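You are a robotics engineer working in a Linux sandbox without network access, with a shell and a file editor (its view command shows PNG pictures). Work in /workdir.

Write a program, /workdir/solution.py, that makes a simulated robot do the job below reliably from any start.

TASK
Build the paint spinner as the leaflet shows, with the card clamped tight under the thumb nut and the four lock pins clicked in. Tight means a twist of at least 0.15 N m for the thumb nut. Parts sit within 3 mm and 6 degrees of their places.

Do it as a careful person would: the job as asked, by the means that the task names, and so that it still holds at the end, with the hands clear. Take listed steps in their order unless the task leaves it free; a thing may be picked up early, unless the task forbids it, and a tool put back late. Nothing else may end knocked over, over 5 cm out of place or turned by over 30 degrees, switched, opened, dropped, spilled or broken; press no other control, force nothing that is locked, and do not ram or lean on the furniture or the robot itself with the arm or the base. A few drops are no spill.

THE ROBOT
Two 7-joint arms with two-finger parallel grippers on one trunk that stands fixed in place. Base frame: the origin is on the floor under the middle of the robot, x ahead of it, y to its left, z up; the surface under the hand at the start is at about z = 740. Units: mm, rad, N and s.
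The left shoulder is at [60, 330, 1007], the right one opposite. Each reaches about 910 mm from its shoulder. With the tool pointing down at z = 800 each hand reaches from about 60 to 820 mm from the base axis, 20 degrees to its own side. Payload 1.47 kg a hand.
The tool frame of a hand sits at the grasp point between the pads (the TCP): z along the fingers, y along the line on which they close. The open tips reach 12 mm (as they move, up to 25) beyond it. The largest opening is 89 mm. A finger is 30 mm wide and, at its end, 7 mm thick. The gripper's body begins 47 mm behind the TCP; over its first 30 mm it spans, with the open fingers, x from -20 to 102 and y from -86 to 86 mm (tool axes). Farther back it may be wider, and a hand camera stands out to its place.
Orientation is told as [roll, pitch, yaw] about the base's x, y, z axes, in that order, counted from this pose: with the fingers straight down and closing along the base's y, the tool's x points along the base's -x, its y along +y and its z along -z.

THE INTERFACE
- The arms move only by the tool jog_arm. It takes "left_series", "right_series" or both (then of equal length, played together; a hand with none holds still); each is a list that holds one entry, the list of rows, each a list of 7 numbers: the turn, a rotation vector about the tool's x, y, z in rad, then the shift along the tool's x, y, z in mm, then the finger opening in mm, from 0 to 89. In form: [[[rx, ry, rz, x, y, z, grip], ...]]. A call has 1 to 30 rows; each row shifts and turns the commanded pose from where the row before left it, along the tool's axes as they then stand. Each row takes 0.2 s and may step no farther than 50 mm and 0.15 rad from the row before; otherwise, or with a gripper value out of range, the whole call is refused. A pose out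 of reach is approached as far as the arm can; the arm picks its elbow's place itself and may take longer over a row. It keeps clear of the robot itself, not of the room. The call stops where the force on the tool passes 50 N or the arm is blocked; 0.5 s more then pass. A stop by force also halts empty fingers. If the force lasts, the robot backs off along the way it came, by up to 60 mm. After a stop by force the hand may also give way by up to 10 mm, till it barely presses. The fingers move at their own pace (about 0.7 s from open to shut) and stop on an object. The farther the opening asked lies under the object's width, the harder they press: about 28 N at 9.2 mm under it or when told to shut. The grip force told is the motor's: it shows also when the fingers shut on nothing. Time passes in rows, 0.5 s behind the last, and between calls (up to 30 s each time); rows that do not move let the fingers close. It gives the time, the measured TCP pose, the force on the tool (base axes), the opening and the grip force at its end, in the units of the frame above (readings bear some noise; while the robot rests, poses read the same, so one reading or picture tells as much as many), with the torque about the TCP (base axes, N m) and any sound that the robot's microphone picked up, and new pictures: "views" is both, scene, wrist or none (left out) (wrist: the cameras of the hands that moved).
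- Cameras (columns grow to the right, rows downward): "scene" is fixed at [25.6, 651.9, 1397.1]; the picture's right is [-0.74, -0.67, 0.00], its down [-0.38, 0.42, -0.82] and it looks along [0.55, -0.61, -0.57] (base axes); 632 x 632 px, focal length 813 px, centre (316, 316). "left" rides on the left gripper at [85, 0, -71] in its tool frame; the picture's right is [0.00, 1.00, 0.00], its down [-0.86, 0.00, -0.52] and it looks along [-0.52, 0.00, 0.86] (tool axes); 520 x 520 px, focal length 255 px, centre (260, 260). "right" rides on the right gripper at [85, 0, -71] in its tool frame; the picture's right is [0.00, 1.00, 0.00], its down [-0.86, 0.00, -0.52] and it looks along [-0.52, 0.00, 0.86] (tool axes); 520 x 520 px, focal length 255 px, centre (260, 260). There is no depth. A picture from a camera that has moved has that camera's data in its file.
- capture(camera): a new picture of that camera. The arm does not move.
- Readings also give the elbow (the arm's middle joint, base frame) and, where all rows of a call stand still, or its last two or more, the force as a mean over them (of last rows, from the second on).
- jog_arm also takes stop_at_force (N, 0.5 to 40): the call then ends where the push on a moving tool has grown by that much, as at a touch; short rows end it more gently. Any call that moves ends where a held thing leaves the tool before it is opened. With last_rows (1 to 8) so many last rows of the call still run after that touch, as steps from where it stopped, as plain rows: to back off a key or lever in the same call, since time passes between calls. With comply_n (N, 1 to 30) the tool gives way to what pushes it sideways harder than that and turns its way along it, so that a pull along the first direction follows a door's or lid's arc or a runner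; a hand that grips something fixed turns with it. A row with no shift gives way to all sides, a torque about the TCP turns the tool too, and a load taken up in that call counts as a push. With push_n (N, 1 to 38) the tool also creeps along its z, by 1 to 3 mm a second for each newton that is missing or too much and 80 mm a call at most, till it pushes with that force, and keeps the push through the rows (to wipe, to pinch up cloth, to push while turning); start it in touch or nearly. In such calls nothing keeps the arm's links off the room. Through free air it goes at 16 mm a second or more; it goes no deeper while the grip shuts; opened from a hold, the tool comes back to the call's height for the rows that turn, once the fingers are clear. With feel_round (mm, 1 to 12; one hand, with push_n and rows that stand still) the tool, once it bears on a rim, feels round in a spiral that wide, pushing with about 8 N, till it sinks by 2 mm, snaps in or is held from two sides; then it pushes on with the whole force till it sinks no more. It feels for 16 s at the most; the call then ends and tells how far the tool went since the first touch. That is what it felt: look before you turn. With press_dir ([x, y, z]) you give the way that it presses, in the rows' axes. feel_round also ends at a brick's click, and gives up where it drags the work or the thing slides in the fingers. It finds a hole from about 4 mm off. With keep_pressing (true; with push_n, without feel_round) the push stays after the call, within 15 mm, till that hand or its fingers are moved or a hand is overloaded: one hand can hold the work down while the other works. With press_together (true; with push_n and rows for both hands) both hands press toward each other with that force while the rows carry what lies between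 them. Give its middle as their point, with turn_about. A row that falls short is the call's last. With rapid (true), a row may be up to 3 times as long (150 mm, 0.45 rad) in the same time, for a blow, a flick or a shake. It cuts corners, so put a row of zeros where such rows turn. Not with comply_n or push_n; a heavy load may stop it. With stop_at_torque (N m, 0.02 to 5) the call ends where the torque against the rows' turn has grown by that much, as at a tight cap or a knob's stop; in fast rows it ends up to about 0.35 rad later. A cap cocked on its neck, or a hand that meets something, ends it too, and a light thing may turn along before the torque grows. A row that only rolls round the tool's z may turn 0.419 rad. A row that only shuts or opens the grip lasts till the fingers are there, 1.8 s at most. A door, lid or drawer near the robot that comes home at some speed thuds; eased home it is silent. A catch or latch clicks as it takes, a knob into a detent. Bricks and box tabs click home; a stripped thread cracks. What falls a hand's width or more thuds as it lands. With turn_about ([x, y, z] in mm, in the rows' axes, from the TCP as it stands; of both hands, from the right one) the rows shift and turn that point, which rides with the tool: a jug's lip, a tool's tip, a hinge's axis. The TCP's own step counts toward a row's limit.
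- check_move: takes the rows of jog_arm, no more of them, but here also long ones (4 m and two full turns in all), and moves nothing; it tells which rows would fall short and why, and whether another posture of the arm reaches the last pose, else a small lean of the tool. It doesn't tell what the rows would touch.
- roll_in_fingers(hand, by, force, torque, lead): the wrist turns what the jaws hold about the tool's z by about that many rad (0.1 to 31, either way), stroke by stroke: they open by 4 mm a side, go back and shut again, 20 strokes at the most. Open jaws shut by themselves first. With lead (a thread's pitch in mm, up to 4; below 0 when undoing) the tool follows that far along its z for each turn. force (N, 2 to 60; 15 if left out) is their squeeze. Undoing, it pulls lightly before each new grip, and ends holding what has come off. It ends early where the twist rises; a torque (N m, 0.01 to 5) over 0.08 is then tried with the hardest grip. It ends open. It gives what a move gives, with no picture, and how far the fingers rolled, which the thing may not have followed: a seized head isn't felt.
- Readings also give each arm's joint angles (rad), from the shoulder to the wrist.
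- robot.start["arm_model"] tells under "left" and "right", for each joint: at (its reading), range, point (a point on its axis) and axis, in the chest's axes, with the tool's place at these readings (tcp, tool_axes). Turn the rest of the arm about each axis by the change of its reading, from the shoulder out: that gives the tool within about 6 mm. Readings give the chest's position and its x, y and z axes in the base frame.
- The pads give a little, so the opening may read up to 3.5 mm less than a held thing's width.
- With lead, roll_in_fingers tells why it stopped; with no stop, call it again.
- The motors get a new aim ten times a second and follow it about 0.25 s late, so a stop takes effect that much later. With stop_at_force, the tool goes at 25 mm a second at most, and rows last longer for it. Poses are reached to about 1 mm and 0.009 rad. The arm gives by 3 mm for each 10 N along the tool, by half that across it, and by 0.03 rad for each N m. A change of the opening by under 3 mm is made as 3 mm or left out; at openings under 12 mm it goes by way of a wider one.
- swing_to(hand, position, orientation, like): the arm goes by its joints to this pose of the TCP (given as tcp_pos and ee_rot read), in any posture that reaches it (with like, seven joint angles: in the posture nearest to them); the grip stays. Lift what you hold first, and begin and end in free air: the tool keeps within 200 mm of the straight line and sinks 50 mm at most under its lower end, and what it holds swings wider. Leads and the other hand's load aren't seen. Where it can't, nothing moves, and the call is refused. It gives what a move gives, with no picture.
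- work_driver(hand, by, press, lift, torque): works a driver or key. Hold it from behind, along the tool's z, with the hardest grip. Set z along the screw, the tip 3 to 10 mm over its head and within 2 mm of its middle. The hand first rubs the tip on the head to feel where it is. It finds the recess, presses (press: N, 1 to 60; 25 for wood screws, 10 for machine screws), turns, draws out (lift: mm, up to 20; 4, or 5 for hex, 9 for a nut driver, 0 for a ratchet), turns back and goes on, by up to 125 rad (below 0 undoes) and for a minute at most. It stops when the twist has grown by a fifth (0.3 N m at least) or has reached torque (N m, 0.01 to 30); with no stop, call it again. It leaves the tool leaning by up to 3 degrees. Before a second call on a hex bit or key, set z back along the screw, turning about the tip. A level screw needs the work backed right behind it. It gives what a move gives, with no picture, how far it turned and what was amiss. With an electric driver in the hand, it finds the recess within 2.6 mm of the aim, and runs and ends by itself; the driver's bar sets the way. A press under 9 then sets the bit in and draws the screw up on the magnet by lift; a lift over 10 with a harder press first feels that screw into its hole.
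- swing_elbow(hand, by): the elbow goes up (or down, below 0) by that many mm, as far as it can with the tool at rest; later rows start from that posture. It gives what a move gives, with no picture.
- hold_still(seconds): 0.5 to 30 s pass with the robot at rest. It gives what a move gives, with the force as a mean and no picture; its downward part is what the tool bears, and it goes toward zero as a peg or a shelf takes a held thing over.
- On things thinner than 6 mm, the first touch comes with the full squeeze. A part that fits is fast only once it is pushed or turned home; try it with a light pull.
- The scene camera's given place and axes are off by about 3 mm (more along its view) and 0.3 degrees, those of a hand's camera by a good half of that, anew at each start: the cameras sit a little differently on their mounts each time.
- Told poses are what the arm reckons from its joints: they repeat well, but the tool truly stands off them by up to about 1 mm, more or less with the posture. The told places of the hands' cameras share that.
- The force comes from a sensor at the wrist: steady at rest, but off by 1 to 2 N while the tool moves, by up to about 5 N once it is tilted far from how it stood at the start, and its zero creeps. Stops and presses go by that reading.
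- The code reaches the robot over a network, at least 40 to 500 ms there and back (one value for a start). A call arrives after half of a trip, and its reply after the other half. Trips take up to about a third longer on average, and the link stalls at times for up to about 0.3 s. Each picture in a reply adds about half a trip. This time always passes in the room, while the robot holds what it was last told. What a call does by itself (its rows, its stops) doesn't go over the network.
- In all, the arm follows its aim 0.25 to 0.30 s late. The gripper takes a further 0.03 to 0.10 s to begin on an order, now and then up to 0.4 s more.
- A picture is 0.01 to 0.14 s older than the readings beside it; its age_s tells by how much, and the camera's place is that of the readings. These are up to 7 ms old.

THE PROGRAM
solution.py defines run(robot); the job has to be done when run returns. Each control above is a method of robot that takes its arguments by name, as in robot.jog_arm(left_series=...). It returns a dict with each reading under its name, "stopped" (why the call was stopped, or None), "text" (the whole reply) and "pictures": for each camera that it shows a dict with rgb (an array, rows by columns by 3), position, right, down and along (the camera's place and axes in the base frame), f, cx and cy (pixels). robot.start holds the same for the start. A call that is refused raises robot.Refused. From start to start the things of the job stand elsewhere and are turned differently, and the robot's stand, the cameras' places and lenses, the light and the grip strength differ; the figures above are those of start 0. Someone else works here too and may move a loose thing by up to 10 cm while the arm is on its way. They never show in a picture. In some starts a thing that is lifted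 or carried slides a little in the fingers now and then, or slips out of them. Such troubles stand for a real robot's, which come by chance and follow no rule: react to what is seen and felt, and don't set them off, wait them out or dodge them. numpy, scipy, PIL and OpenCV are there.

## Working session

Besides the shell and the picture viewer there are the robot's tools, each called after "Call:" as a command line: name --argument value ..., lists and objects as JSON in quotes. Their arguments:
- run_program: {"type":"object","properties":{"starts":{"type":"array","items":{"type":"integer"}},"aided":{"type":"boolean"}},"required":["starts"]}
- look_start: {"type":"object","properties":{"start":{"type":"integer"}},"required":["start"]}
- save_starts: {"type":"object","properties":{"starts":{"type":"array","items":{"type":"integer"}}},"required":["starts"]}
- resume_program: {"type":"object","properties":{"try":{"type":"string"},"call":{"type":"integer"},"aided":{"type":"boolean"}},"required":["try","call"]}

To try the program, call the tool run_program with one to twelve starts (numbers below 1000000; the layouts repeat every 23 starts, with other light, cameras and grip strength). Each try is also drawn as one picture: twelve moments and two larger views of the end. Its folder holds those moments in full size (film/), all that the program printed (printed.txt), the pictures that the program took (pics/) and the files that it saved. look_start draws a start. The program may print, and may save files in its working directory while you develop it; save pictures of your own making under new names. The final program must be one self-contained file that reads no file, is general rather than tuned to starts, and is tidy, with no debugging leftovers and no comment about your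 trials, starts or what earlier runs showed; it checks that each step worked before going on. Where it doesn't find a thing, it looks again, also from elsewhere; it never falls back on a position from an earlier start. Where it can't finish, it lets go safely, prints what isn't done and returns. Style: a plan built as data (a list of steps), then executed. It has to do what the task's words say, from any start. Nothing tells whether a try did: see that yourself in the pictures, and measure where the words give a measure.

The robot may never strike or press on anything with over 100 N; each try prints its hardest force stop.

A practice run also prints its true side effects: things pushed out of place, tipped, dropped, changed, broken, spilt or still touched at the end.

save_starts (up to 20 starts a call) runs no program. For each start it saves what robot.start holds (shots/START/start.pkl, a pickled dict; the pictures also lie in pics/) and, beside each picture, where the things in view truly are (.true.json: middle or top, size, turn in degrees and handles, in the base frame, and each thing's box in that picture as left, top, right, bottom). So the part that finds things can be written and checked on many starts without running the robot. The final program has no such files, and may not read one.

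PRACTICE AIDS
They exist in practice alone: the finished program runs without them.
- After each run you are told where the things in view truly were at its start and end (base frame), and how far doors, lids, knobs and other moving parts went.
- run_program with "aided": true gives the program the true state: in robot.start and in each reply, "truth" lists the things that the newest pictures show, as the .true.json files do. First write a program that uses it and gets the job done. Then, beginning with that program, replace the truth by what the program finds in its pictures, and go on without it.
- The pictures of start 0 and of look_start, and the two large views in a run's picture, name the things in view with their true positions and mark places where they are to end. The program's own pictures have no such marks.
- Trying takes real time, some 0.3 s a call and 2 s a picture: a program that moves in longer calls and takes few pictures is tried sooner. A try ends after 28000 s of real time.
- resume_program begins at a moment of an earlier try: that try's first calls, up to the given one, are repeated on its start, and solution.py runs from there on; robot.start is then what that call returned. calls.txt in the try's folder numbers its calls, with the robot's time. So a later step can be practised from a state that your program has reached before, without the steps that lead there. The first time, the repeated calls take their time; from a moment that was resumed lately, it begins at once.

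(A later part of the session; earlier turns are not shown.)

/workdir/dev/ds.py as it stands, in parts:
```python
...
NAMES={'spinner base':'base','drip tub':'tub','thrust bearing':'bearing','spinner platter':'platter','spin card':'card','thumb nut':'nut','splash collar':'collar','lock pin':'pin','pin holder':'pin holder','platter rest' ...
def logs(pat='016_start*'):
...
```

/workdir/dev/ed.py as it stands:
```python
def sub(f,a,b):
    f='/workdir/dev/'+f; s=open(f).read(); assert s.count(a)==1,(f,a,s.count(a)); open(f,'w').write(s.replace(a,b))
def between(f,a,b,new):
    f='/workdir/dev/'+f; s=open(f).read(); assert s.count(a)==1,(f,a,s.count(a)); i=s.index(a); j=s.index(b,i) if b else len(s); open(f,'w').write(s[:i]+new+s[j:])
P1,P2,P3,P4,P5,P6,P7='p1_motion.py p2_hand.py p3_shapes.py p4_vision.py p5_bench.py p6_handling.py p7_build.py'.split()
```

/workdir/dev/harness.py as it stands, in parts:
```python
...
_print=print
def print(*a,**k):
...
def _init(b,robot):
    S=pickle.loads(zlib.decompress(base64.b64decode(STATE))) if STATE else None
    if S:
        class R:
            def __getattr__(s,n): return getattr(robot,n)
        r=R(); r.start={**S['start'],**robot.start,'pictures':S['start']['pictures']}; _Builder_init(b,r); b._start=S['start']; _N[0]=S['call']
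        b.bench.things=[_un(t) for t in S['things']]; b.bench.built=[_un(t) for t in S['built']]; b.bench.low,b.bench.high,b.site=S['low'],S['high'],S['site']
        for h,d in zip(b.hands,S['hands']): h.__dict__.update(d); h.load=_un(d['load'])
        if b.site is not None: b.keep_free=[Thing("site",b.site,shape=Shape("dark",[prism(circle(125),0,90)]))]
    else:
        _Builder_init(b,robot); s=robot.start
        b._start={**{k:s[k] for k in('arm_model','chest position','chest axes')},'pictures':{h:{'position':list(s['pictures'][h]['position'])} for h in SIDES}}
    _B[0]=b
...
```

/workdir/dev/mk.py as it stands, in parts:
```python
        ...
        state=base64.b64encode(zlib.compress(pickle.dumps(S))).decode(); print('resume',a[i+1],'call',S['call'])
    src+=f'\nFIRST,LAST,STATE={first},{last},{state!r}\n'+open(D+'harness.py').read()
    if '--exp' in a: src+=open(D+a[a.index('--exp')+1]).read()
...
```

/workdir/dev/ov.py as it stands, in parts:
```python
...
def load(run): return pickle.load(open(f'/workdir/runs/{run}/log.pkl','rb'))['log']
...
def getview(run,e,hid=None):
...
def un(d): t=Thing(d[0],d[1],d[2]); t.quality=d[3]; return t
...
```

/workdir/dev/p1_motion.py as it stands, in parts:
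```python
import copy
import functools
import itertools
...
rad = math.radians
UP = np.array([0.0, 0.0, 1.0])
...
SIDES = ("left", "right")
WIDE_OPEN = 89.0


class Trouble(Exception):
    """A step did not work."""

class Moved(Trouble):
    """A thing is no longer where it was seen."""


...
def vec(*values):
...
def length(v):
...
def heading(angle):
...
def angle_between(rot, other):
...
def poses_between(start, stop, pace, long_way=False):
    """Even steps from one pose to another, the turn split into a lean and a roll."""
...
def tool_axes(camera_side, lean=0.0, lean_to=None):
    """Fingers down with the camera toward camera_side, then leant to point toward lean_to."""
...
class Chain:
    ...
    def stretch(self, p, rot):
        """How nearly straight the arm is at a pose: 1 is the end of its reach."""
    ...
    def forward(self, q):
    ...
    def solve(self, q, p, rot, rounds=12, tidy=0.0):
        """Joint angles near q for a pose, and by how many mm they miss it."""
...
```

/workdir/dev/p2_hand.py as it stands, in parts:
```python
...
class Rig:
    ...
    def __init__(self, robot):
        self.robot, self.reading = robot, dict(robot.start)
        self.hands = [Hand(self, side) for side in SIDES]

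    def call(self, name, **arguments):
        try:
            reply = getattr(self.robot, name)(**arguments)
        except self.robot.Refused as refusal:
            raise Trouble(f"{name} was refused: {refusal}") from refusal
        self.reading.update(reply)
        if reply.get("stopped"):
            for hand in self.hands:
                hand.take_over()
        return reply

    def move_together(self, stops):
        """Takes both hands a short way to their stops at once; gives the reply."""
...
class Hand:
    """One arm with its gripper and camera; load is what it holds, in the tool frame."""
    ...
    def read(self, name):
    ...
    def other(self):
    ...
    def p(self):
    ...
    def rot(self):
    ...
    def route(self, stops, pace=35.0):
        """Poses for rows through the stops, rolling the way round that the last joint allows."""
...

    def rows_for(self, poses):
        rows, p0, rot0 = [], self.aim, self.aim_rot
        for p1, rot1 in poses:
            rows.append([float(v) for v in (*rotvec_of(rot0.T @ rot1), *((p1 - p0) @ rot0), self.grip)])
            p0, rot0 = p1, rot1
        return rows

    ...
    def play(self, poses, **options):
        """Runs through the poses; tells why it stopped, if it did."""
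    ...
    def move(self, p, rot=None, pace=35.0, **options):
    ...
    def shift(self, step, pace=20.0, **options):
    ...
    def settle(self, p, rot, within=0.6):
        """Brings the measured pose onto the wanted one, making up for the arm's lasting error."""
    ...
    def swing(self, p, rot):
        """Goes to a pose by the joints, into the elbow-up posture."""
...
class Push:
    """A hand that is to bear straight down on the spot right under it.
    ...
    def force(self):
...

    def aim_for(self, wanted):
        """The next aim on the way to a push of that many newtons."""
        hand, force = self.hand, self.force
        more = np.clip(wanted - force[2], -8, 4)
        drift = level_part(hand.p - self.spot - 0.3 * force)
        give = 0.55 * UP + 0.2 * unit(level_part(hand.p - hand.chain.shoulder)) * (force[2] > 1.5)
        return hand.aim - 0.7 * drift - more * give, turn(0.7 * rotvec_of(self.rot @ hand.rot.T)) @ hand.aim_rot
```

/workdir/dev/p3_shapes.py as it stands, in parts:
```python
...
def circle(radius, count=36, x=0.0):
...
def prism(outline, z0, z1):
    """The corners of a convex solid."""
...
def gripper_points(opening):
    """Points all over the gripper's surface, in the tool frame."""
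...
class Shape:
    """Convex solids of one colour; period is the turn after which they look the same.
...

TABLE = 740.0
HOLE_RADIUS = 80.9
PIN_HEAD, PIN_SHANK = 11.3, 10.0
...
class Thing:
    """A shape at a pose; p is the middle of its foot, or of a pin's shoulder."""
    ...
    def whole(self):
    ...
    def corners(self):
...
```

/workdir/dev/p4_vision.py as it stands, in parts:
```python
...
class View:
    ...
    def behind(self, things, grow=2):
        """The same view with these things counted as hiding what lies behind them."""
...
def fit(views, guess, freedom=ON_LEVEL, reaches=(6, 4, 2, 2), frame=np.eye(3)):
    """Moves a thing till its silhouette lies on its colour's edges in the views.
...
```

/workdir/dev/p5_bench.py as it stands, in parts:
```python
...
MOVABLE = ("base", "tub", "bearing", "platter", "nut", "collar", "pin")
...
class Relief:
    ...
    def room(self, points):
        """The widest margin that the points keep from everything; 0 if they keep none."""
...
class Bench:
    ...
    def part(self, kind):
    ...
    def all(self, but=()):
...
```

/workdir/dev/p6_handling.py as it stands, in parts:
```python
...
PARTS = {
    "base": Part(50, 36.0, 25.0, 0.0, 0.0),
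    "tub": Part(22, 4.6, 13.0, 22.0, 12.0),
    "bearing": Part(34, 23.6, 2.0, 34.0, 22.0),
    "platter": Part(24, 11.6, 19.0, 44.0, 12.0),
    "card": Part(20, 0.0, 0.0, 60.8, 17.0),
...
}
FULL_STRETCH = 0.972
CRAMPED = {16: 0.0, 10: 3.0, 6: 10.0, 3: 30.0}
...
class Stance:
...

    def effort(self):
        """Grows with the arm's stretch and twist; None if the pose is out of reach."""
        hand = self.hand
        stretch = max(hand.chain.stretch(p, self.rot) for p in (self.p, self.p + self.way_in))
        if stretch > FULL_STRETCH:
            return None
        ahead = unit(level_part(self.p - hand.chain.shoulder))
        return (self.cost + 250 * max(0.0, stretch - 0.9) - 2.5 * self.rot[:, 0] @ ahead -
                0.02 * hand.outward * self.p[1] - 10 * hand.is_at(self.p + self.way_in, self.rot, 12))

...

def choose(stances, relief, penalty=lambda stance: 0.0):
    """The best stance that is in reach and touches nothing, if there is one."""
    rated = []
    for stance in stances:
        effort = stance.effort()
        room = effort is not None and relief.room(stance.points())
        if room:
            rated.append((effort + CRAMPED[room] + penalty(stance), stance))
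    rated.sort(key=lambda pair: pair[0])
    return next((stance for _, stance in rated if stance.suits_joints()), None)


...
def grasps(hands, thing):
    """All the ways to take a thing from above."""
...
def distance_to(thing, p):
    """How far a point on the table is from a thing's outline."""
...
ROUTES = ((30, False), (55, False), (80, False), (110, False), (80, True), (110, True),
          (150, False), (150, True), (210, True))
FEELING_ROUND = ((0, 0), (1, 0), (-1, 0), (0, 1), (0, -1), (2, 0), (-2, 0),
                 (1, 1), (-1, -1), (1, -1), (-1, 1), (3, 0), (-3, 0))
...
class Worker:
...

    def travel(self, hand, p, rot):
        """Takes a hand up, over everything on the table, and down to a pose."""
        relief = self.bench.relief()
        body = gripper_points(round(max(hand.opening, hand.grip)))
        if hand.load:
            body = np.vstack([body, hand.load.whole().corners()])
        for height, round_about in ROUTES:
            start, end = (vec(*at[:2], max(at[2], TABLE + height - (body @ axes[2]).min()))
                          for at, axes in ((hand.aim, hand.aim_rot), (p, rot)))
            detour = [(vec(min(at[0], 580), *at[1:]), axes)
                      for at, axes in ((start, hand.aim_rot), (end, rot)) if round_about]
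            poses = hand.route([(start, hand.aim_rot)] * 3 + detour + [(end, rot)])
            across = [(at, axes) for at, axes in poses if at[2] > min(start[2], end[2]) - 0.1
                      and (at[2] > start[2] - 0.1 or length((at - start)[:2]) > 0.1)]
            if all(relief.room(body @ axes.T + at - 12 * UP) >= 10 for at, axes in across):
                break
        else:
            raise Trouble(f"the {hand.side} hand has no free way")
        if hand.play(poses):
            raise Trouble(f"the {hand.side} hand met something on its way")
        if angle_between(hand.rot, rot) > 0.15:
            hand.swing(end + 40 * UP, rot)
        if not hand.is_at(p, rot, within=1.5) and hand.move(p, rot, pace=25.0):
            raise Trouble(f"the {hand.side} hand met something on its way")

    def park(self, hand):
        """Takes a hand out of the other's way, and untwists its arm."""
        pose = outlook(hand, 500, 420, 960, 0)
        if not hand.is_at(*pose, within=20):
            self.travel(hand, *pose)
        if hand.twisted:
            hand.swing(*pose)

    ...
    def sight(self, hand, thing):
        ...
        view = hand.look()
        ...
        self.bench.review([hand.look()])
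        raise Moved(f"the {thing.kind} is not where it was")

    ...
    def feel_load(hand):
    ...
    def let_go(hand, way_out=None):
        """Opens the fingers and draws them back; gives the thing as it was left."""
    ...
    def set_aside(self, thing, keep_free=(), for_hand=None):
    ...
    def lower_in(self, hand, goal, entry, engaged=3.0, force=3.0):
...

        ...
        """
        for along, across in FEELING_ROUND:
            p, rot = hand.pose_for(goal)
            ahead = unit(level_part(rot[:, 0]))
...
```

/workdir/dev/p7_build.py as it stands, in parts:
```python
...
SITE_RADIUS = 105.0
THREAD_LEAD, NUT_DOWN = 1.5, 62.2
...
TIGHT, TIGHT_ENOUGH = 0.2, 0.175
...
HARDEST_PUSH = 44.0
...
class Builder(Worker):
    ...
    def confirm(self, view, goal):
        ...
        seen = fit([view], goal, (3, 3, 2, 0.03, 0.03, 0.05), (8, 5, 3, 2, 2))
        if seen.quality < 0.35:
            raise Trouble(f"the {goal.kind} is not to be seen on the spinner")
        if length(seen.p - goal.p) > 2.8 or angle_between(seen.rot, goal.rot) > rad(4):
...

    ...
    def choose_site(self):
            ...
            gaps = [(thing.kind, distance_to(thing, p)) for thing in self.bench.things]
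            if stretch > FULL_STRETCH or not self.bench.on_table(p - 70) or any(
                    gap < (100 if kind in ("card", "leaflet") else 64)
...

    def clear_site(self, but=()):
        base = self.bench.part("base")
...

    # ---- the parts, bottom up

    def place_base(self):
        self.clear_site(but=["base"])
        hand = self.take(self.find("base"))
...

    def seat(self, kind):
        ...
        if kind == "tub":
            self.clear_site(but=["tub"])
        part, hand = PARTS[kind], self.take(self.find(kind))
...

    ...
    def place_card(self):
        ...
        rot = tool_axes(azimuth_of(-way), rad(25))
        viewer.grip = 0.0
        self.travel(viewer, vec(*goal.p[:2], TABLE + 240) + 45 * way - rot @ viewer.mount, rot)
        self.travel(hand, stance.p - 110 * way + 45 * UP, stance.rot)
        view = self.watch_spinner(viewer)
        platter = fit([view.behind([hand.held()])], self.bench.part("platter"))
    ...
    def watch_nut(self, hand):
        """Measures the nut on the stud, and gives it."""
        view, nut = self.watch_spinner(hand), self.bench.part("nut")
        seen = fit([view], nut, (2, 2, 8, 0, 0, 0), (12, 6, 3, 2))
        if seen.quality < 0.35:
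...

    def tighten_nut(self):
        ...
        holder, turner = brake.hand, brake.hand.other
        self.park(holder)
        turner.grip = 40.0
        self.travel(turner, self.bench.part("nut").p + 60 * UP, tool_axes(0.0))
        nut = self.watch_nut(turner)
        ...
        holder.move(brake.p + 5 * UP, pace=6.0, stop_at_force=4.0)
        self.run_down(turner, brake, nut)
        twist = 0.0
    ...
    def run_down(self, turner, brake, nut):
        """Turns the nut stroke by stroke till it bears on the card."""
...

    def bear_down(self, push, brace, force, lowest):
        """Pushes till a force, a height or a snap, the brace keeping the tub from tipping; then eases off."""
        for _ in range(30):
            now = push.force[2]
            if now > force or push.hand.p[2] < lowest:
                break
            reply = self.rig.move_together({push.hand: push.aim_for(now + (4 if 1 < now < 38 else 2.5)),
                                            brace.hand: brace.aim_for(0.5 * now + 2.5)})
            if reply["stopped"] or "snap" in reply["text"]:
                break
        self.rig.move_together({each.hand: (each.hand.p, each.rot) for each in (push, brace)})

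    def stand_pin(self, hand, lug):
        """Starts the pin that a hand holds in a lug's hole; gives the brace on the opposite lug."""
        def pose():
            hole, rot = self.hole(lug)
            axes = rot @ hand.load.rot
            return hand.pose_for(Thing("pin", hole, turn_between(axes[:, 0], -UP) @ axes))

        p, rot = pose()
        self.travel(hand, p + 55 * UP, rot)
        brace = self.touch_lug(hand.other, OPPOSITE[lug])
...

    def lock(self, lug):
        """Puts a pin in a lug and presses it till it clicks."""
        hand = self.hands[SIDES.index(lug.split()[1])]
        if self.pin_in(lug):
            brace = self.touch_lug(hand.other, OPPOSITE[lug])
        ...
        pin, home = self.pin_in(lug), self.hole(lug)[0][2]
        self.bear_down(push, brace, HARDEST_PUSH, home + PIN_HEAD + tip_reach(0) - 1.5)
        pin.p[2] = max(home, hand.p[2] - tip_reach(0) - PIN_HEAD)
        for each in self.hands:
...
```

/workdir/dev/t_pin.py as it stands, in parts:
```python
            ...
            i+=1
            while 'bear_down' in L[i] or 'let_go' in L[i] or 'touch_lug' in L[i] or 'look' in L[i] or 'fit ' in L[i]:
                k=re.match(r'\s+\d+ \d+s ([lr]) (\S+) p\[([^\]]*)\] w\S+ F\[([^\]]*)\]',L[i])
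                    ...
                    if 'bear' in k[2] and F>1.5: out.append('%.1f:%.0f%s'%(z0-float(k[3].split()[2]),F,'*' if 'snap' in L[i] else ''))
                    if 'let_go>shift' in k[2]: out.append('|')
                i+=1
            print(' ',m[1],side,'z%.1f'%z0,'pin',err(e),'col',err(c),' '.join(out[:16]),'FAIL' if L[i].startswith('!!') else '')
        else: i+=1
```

View /workdir/tmp/a.png

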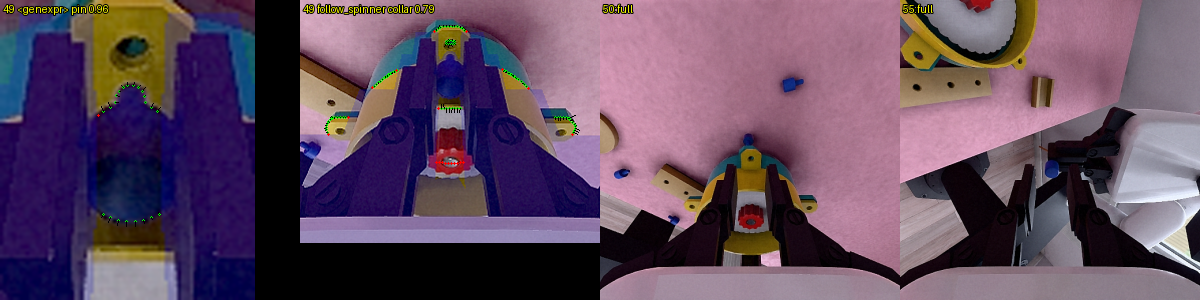

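```bash
cd /workdir; cat > dev/t_snap.py <<'EOF'
import sys,re,glob
for f in sorted(glob.glob('/workdir/runs/'+sys.argv[1]+'/trace.txt')):
    L=[re.match(r'\s+(\d+) \d+s ([lr]) (\S+) p\[([^\]]*)\] w\S+ F\[([^\]]*)\].*?(snap)?$',l.rstrip().replace('snap','snap\n').split('\n')[0]) for l in open(f)]
    L=[m for m in L if m and 'bear_down' in m[3]]; out=[]
    calls={}
    for m in L: calls.setdefault(int(m[1]),[]).append(m)
    for c,ms in calls.items():
        if ms[0][6] and c-1 in calls:
            out.append('%s%.0f'%('h' if 'stand' in ms[0][3] else '',max(float(m[5].split()[2]) for m in calls[c-1])))
    print(f.split('/')[-2],*out)
EOF
python3 dev/t_snap.py '03[01]_*'; grep -n "lock>bear_down\|lock>touch" runs/031_start8/trace.txt | grep " l " | tail -17 | sed 's/  */ /g;s/T\[[^]]*\]//;s/q\[[^]]*\]//' | cut -c1-120
```

```text
030_start0 17 19 11 23
030_start1
030_start2 27 12 h13 22
030_start4
030_start5 14 12 17 13
030_start6
031_start1 36 20
031_start10 24 10 21
031_start11 20 23 21 18
031_start4 19 21 24 18
031_start6 21 21 18 21
031_start7 27 24 h15 h11
031_start8 22
031_start9
721: 554 872s l lock>touch_lug>settle p[704.4 63.4 842.1] w0.0 F[ 0.1 -0.2 0.1]   
722: 555 872s l lock>touch_lug>settle p[704.8 62. 843.3] w0.0 F[ 0. -0.7 0.3]   
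723: 556 874s l lock>touch_lug>settle p[704.3 62.5 842.4] w0.0 F[-0.1 -0.6 0.5]   
724: 557 875s l lock>touch_lug>settle p[704.2 62.5 843.1] w0.0 F[-0.2 -0.7 0.3]   
725: 559 878s l lock>touch_lug>shift p[704.5 62.5 839.7] w0.0 F[-0.2 -0.7 1. ]   stopped in row 9 (left hand): F; 
726: 560 880s l lock>bear_down>move_together p[704.5 62.4 839.6] w0.0 F[ 0.1 -0.7 2.7]   
728: 561 882s l lock>bear_down>move_together p[704.2 62.6 839.4] w0.0 F[-0.4 -0.9 5.1]   
730: 562 884s l lock>bear_down>move_together p[703. 62.5 839.1] w0.0 F[-1.6 -1.1 7.7]   
732: 563 886s l lock>bear_down>move_together p[702.5 61.6 838.6] w0.0 F[-2.2 -1.5 9.8]   
734: 564 888s l lock>bear_down>move_together p[702.8 61.5 838.5] w0.0 F[-2.5 -1.6 10.8]   
736: 565 890s l lock>bear_down>move_together p[702.5 61.8 837.7] w0.0 F[-3.1 -2.1 14.2]   
738: 566 892s l lock>bear_down>move_together p[702.9 61.7 837.4] w0.0 F[-3. -2.8 14.9]   
740: 567 894s l lock>bear_down>move_together p[703.3 61.6 837. ] w0.0 F[-4.5 -2.4 19. ]   
742: 568 896s l lock>bear_down>move_together p[702.8 61.5 836.6] w0.0 F[-3.7 -2.7 19.8]   
744: 569 898s l lock>bear_down>move_together p[702. 62.1 836.2] w0.0 F[-3.5 -2.6 21.9]   
746: 570 900s l lock>bear_down>move_together p[702.1 62. 832. ] w0.0 F[-4. -3.8 20.8]   heard: snap
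748: 571 902s l lock>bear_down>move_together p[702. 61.7 832.4] w0.0 F[-0.5 -0.6 2.9]   
```

```bash
cd /workdir/dev; cat > t_ref.py <<'EOF'
import sys; sys.path.insert(0,'/workdir/dev')
from ov import *
for name,d in logs('031_start*'):
    n=0
    for i,e in enumerate(d['log']):
        for t,g,hid,by in e['fits'][:]:
            if by!='watch_nut' or not e['truth'] or n>2: continue
            c=[x for x in e['truth'] if NAMES.get(x['name'])=='nut']; n+=1
            c=np.array(c[0]['centre'],float)-(0,0,7.5); v=getview(name,e,hid); g=un(g)
            card=fit([v.behind([g])],Thing('card',vec(*g.p[:2],800.8)),reaches=(6,3,2,2))
            f=max((fit([v],Thing('nut',vec(*card.p[:2],z)),(0.05,0.05,8,0,0,0),(6,3,2)) for z in (803,808,813)),key=lambda f:f.quality)
            print(name[9:],i,'z',c[2],'old',np.round(t[1]-c,1),'new',np.round(f.p-c,1),'q%.2f card q%.2f'%(f.quality,card.quality))
EOF
python3 t_ref.py
```

```text
1 38 z 812.5 old [ 0.1 -1.   1.3] new [-0.1 -0.3  1.1] q0.73 card q0.63
1 39 z 802.5 old [ 1.2 -0.6  1.4] new [0.6 0.4 0.3] q0.72 card q0.58
4 49 z 812.5 old [1.4 1.1 2. ] new [0.4 0.9 0.7] q0.92 card q0.58
4 50 z 802.5 old [1.  0.8 1.6] new [1.  1.6 1.1] q0.72 card q0.60
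6 38 z 812.5 old [1.2 0.9 1.4] new [ 0.1  1.8 -0.2] q0.72 card q0.69
6 39 z 802.5 old [ 1.2 -0.1  1.7] new [0.8 0.9 1. ] q0.69 card q0.67
7 35 z 812.5 old [ 0.1 -0.7  1.2] new [-0.9 -1.5  0. ] q0.76 card q0.60
7 36 z 802.5 old [ 0.5 -0.8  1.1] new [-1.  -1.7 -1.1] q0.69 card q0.66
8 34 z 812.5 old [ 0.5 -0.1  1.4] new [-0.6 -0.5 -0.1] q0.84 card q0.62
8 35 z 802.5 old [ 0.9 -0.1  1.1] new [ 0.1  0.9 -0.8] q0.75 card q0.73
9 37 z 812.5 old [ 0.7 -0.2  2.5] new [0.  0.2 1.6] q0.81 card q0.55
9 38 z 802.5 old [ 1.4 -0.1  2.8] new [0.1 1.2 0.7] q0.67 card q0.57
9 39 z 802.5 old [1.4 0.3 2.8] new [0.1 1.4 0.9] q0.71 card q0.57
10 39 z 812.5 old [0.2 0.6 0.4] new [0.2 0.6 0.3] q0.93 card q0.64
10 40 z 802.5 old [ 0.1 -0.1 -0.1] new [0.7 0.6 0.7] q0.71 card q0.74
11 37 z 812.5 old [ 1.  -0.4  1.5] new [0.2 0.2 0.5] q0.81 card q0.70
11 38 z 802.5 old [0.7 0.5 1.5] new [-1.  -0.1 -0.8] q0.70 card q0.71
```

```bash
cd /workdir/dev; cat > _e.py <<'EOF'
from ed import *
# --- elbow control
sub(P2,'''    def rows_for(self, poses):''','''    def easy_rows(self, poses):
        """How many of the poses the arm will run through with its elbow up and near the trunk."""
        q = self.joints
        for count, pose in enumerate(poses):
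            q = self.chain.solve(q, *pose, rounds=5)[0]
            elbow, wrist = self.chain.forward(q)[2][3:5]
            if self.outward * elbow[1] > 455 or elbow[2] < TABLE + 340 or wrist[2] < TABLE + 110:
                return count
        return len(poses)

    def follow(self, poses):
        """Runs through poses in free air, raising the elbow wherever it strays."""
        while poses:
            count = max(3, self.easy_rows(poses))
            stopped = self.play(poses[:count])
            if stopped:
                raise Trouble(f"the {self.side} hand was stopped: {stopped}")
            poses = poses[count:]
            if poses:
                self.rig.call("swing_elbow", hand=self.side, by=300)

    def rows_for(self, poses):''')
between(P6,'''    def travel(self, hand, p, rot):''','''    def park(self, hand):''','''    def way(self, hand, p, rot):
        """Poses that take a hand up, over everything on the table, and down to a pose."""
        relief = self.bench.relief()
        body = gripper_points(round(max(hand.opening, hand.grip)))
        if hand.load:
            body = np.vstack([body, hand.load.whole().corners()])
        for height, round_about in ROUTES:
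            start, end = (vec(*at[:2], max(at[2], TABLE + height - (body @ axes[2]).min()))
                          for at, axes in ((hand.aim, hand.aim_rot), (p, rot)))
            detour = [(vec(min(at[0], 580), *at[1:]), axes)
                      for at, axes in ((start, hand.aim_rot), (end, rot)) if round_about]
            poses = hand.route([(start, hand.aim_rot)] * 3 + detour + [(end, rot)])
            across = [(at, axes) for at, axes in poses if at[2] > min(start[2], end[2]) - 0.1
                      and (at[2] > start[2] - 0.1 or length((at - start)[:2]) > 0.1)]
            if all(relief.room(body @ axes.T + at - 12 * UP) >= 10 for at, axes in across):
                return poses + poses_between((end, rot), (p, rot), 25.0)
        raise Trouble(f"the {hand.side} hand has no free way")

    def travel(self, hand, p, rot):
        """Takes a hand to a pose; it turns by its joints where rows would wind the arm up."""
        poses = self.way(hand, p, rot)
        if hand.rot[:, 2] @ rot[:, 2] < math.cos(rad(50)) and hand.easy_rows(poses) < len(poses):
            with contextlib.suppress(Refusal):
                self.swing_over(hand, p, rot)
            poses = self.way(hand, p, rot)
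        hand.follow(poses)
        if angle_between(hand.rot, rot) > 0.15:
            self.swing_over(hand, p, rot)
            hand.follow(self.way(hand, p, rot))

    def swing_over(self, hand, p, rot):
        """Lifts a hand well clear and swings it to above a pose."""
        start, end = (vec(min(at[0], 580), at[1], max(at[2], TABLE + 210)) for at in (hand.aim, p))
        hand.follow(self.way(hand, start, hand.aim_rot))
        hand.swing(end, rot)

''')
sub(P1,'import copy\n','import contextlib\nimport copy\n')
sub(P1,'''class Moved(Trouble):
    """A thing is no longer where it was seen."""
''','''class Refusal(Trouble):
    """The robot did not take a call."""
''')
sub(P2,'raise Trouble(f"{name} was refused','raise Refusal(f"{name} was refused')
import re
for f in (P6,P7):
    s=open(f).read(); open(f,'w').write(s.replace('raise Moved(','raise Trouble('))
sub(P1,'''WIDE_OPEN = 89.0
''','''WIDE_OPEN = 89.0
TABLE = 740.0
''')
sub(P3,'TABLE = 740.0\n','')
# --- order of the hands at the card and the brake
sub(P7,'''        viewer.grip = 0.0
        self.travel(viewer, vec(*goal.p[:2], TABLE + 240) + 45 * way - rot @ viewer.mount, rot)
        self.travel(hand, stance.p - 110 * way + 45 * UP, stance.rot)
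''','''        self.park(viewer)
        self.travel(hand, stance.p - 110 * way + 45 * UP, stance.rot)
        viewer.grip = 0.0
        self.travel(viewer, vec(*goal.p[:2], TABLE + 240) + 45 * way - rot @ viewer.mount, rot)
''')
between(P7,'''        self.park(holder)
        turner.grip = 40.0''','''        self.run_down(turner, brake, nut)''','''        self.park(turner)
        holder.grip, turner.grip = 0.0, 40.0
        self.travel(holder, brake.p + brake.way_in, brake.rot)
        self.travel(turner, self.bench.part("nut").p + 60 * UP, tool_axes(0.0))
        card = self.bench.part("card")
        brake.p = brake.p - card.p
        nut = self.watch_nut(turner)
        brake.p = brake.p + card.p
        holder.move(brake.p + brake.way_in)
        holder.move(brake.p + 5 * UP, pace=6.0, stop_at_force=4.0)
''')
sub(P7,'''        self.park(holder)
        if self.watch_nut(turner).p[2] > TABLE + NUT_DOWN + 2.5 or twist < TIGHT_ENOUGH:
''','''        if self.watch_nut(turner).p[2] > TABLE + NUT_DOWN or twist < TIGHT_ENOUGH:
''')
between(P7,'''        seen = fit([view], nut, (2, 2, 8''','''        if seen.quality < 0.35:
            raise Trouble("the nut is not to be''','''        height = fit([view], nut, (0.3, 0.3, 8, 0, 0, 0), (12, 6, 3, 2)).p[2]
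        height = next((end for end in (TABLE + NUT_DOWN, TABLE + PARTS["nut"].seat)
                       if abs(end - height) < 3.5), height)
        seen = fit([view], nut.at(vec(*nut.p[:2], height)), reaches=(4, 2, 2))
''')
# --- things that the spinner would put out of reach
between(P7,'''    def clear_site(self, but=()):''','''    # ---- the parts, bottom up''','''    def is_in_the_way(self, thing, site, margin):
        """Whether a thing lies on the site, or where the spinner will keep the hands from it."""
        gap, height = distance_to(thing, site), min(90.0, PARTS[thing.kind].seat + 35)
        if not margin < gap < 260:
            return gap <= margin
        spinner = Thing("spinner", site, shape=Shape("dark", [prism(circle(margin - 18), 0, height)]))
        fixed = [other for other in self.bench.things if other.kind not in MOVABLE]
        stances = grasps(self.hands, thing)
        return (not choose(stances, self.bench.relief([spinner, *fixed]), stretch=EASY_STRETCH)
                and choose(stances, self.bench.relief(fixed)) is not None)

    def clear_site(self, but):
        base = self.bench.part("base")
        site, margin = (base.p, SITE_RADIUS - 12) if base else (self.site, SITE_RADIUS)
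        self.keep_free = [Thing("site", site, shape=Shape("dark", [prism(circle(135), 0, 90)]))]
        for thing in sorted(self.bench.things, key=lambda thing: -thing.shape.whole.top):
            if (thing.kind in MOVABLE and thing.kind != but and thing in self.bench.things
                    and self.is_in_the_way(thing, site, margin)):
                self.set_aside(thing)

''')
sub(P7,'self.clear_site(but=["base"])','self.clear_site(but="base")')
sub(P7,'self.clear_site(but=["tub"])','self.clear_site(but="tub")')
sub(P6,'FULL_STRETCH = 0.972','EASY_STRETCH, FULL_STRETCH = 0.97, 0.982')
sub(P7,'if stretch > FULL_STRETCH or','if stretch > EASY_STRETCH or')
sub(P6,'''    def effort(self):''','''    def effort(self, limit):''')
sub(P6,'if stretch > FULL_STRETCH:','if stretch > limit:')
sub(P6,'''250 * max(0.0, stretch - 0.9) - 2.5''','''250 * max(0.0, stretch - 0.9, 4 * stretch - 3.81) - 2.5''')
sub(P6,'def choose(stances, relief, penalty=lambda stance: 0.0):','def choose(stances, relief, penalty=lambda stance: 0.0, stretch=FULL_STRETCH):')
sub(P6,'stance.effort()','stance.effort(stretch)')
# --- pins
sub(P2,'''    def aim_for(self, wanted):''','''    def feel_round(self, radius):
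        """Slides round the spot in a widening and narrowing spiral."""
        hand = self.hand
        hand.play([(hand.aim + radius * math.sin(math.pi * t) * heading(6 * math.pi * t), hand.aim_rot)
                   for t in np.linspace(0, 1, 30)])

    def aim_for(self, wanted):''')
between(P7,'''    def bear_down(self, push''','''    def stand_pin(''','''    def bear_down(self, push, brace, force, lowest):
        """Pushes till a force, a height or a snap, the brace keeping the tub from tipping.

        Tells whether the hand was still sinking at the end.
        """
        heights = [push.hand.p[2]] * 3
        while len(heights) < 30 and push.force[2] < force:
            now = push.force[2]
            reply = self.rig.move_together({push.hand: push.aim_for(now + (4 if 1 < now < 38 else 2.5)),
                                            brace.hand: brace.aim_for(0.5 * now + 2.5)})
            heights.append(push.hand.p[2])
            if "snap" in reply["text"] or heights[-1] < lowest:
                return True
            if reply["stopped"]:
                break
        return heights[-3] - heights[-1] > 0.3

    def ease_off(self, *pushes):
        self.rig.move_together({push.hand: (push.hand.p, push.rot) for push in pushes})

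''')
between(P7,'''        for along, across in FEELING_ROUND:
            hand.settle(p + rot @''','''    def lock(self, lug):''','''        hand.settle(p + (PIN_SHANK + 2) * UP, rot)
        push = Push(hand)
        for radius in (0.0, 1.5, 2.0, 2.5, 2.0, 3.0):
            if radius:
                self.bear_down(push, brace, 4.5, p[2] + 2.5)
                push.feel_round(radius)
            sinking = self.bear_down(push, brace, 24.0, p[2] + 2.5)
            self.ease_off(push, brace)
            self.feel_load(hand)
            if sinking and hand.p[2] < p[2] + PIN_SHANK - 2.5:
                self.bench.built.append(self.let_go(hand, 30 * UP))
                return brace
        for each in self.hands:
            each.shift(40 * UP)
        raise Trouble("the pin does not go in")

''')
sub(P7,'''        pin.p[2] = max(home,''','''        self.ease_off(push, brace)
        pin.p[2] = max(home,''')
EOF
python3 _e.py; cat > x7.py <<'EOF'

def experiment(b):
    h=b.hands[0]
    for x in (760,770,780,790,800):
        p=vec(x,280,800); rows=h.rows_for([(p,tool_axes(0.0))])
        _print(x,round(h.chain.stretch(p,tool_axes(0.0)),3),b.rig.robot.check_move(left_series=[rows])['text'][:150])
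    for by in (-100,300,300):
        r=b.rig.call('swing_elbow',hand='left',by=by); _print(h.joints,h.read('elbow'),r['text'].split('\n')[-1][:150],r['stopped'])
EOF
cd ..; python3 dev/mk.py --resume 031_start8 10 --last 11 --exp x7.py
```

```text
resume 031_start8 call 348
2065 lines
```

Call:
resume_program --try "031_start8" --call 348 --aided true

```text
start 8: the program ran to its end; ended at 857 s after 196 calls; force stops 0; side effects: none; picture: runs/032_start8/film.png
truly, at the start (base frame, mm): spinner base middle [660.0, 29.0, 768.0], turned -91.0 degrees; drip tub middle [704.0, 231.0, 755.0], turned 51.0 degrees; thrust bearing middle [628.0, 385.0, 745.0], turned 92.0 degrees; spinner platter middle [516.0, 354.0, 757.0], turned -172.0 degrees; spin card middle [523.0, -137.0, 759.0], turned -101.0 degrees; splash collar middle [793.0, -130.0, 759.0], turned -102.0 degrees; thumb nut middle [586.0, -309.0, 747.0], turned 122.0 degrees; lock pin middle [515.0, 163.0, 747.0], turned -26.0 degrees; lock pin middle [517.0, 28.0, 747.0], turned 88.0 degrees; lock pin middle [459.0, 45.0, 747.0], turned 78.0 degrees; lock pin middle [784.0, 69.0, 747.0], turned -32.0 degrees; platter rest middle [555.0, 225.0, 749.0], turned -90.0 degrees; card rest middle [523.0, -137.0, 749.0], turned -101.0 degrees; pin holder middle [555.0, 50.0, 748.0], turned -90.0 degrees
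truly, at the end (base frame, mm): spinner base middle [642.0, 0.0, 768.0], turned -90.0 degrees; drip tub middle [642.0, 0.0, 777.0], turned -1.0 degrees; spinner platter middle [642.0, 0.0, 801.0], turned 107.0 degrees; spin card middle [642.0, 0.0, 802.0], turned -129.0 degrees; splash collar middle [642.0, 1.0, 807.0], turned -92.0 degrees; thumb nut middle [642.0, 0.0, 810.0], turned 96.0 degrees; lock pin middle [515.0, 163.0, 747.0], turned -26.0 degrees; lock pin middle [700.0, 56.0, 797.0], turned 170.0 degrees; lock pin middle [698.0, -58.0, 797.0], turned 42.0 degrees; lock pin middle [784.0, 69.0, 747.0], turned -32.0 degrees; pin holder middle [555.0, 50.0, 748.0], turned -90.0 degrees; platter rest middle [555.0, 225.0, 749.0], turned -90.0 degrees; card rest middle [523.0, -140.0, 749.0], turned -99.0 degrees; spinner leaflet middle [1010.0, 10.0, 873.0], turned -91.0 degrees
[536] The paint spinner is built.
760 0.966 every row is in reach
770 0.982 every row is in reach
780 0.997 every row is in reach
790 1.012 left hand would fall short: row 1 (row 1: the arm is stretched; short by 12.0 mm and 0.087 rad; no clear posture reaches the last pose from here; it d
800 1.028 left hand would fall short: row 1 (row 1: the arm is stretched; short by 28.0 mm and 0.175 rad; no clear posture reaches the last pose from here; it d
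[ 1.39  1.08 -1.38  1.61  1.08  1.38  1.92] [ 158.9   81.1 1137. ] stops so far: 1 None
[ 0.89  0.55 -0.51  1.68  0.31  0.99  2.32] [ 201.   197.1 1233.1] stops so far: 1 None
[ 0.68  0.51 -0.26  1.69  0.15  0.97  2.42] [ 213.   222.9 1239.2] stops so far: 1 None
calls 539 time 857.0
```

```bash
cd /workdir; grep -m2 -B2 "stops so far" runs/032_start8/trace.txt | sed 's/  */ /g;s/T\[[^]]*\]//' | cut -c1-300; sed -i "s/while 'bear_down' in L\[i\]/while 'bear_down' in L[i] or 'ease_off' in L[i] or 'feel_round' in L[i]/; s/if 'let_go>shift' in k\[2\]: out.append('|')/if 'let_go>shift' in k[2]: out.append('|')\n                    if 'feel_round' in k[2]: out.append('~')/; s/out\[:16\]/out[:int(sys.argv[2])]/" dev/t_pin.py; python3 dev/t_pin.py '032_*' 70; python3 dev/t_elbow.py '032_*' | tr -d "'(),"; grep -c "follow " runs/032_start8/trace.txt; grep "swing" runs/032_start8/calls.txt
```

```text
 447 703s l lock>bear_down>move_together p[705.4 62.1 831.8] w0.0 F[ 1.6 -0.8 37.3]  q[ 0.5 1. -0.2 0.9 0.1 1.2 1.1] 
 447 703s r lock>bear_down>move_together p[576.7 -61.9 820.4] w0.0 F[-0.9 -0.3 20.9]  q[ 0.1 0.6 0.4 1.7 -0.3 0.9 2.8] 
 448 705s l lock>bear_down>move_together p[705.5 62.2 832.4] w0.0 F[-1.6 -0.6 3.5]  q[ 0.5 1. -0.2 0.9 0.1 1.2 1.1] stops so far: 1 | stopped in row 6 (left hand): the arm was blocked; the commanded pose is now the measured one
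 448 705s r lock>bear_down>move_together p[577.1 -61.8 820.5] w0.0 F[-1.7 -0.7 3.5]  q[ 0.1 0.6 0.4 1.7 -0.3 0.9 2.8] stops so far: 1 | stopped in row 6 (left hand): the arm was blocked; the commanded pose is now the measured one
032_start8
  393 l z836.1 pin [ 0.5 -0.  1.3] col [-0.3 -1.1 0.4] 5.1:2 5.1:6 5.1:8 5.1:9 5.2:13 5.2:15 5.2:17 5.3:20 5.3:22 5.5:24 5.6:6 ~ 6.6:7 6.8:10 7.0:12 7.1:14 7.4:15 8.2:18 8.4:20 13.1:17* | 3.4:2 3.5:5 3.5:6 3.8:10 3.8:12 3.9:14 4.0:16 4.1:19 4.1:21 4.1:23 4.2:26 4.2:29 4.3:31 4.3:34 4.3:36 4.3:37 3.7:4 
  497 r z836.1 pin [-0.7 0.3 0.3] col [-0.1 0.1 0.4] 2.4:2 2.8:4 2.9:6 3.3:8 3.5:10 3.7:13 3.8:16 3.9:17 6.0:18 7.3:18 7.8:22 8.2:22 8.6:25 | -0.4:3 -0.4:5 -0.4:8 -0.3:10 -0.2:13 -0.2:15 -0.1:17 0.0:20 0.0:23 0.1:25 4.0:23* 
032_start8 -595.0 610.0 r 397 452 park>travel>follow z 1006 461 l 435 483 park>travel>follow
13
542 854.0 s swing_elbow
543 855.7 s swing_elbow
544 857.0 s swing_elbow
```

```bash
cd /workdir/dev; cat > _e.py <<'EOF'
from ed import *
sub(P2,'''        self.hands = [Hand(self, side) for side in SIDES]
''','''        self.hands = [Hand(self, side) for side in SIDES]
        self.snaps = 0
''')
sub(P2,'''        self.reading.update(reply)
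''','''        self.reading.update(reply)
        self.snaps += "snap" in reply["text"]
''')
sub(P7,'''        hand = self.hands[SIDES.index(lug.split()[1])]
''','''        hand, snaps = self.hands[SIDES.index(lug.split()[1])], self.rig.snaps
''')
sub(P7,'''        self.bear_down(push, brace, HARDEST_PUSH, home''','''        force = HARDEST_PUSH if self.rig.snaps == snaps else 8.0
        self.bear_down(push, brace, force, home''')
sub(P6,'0.97, 0.982','0.97, 0.99')
sub('harness.py',"prism(circle(125)","prism(circle(135)")
EOF
python3 _e.py; cd ..; python3 dev/mk.py
```

```text
2060 lines
```

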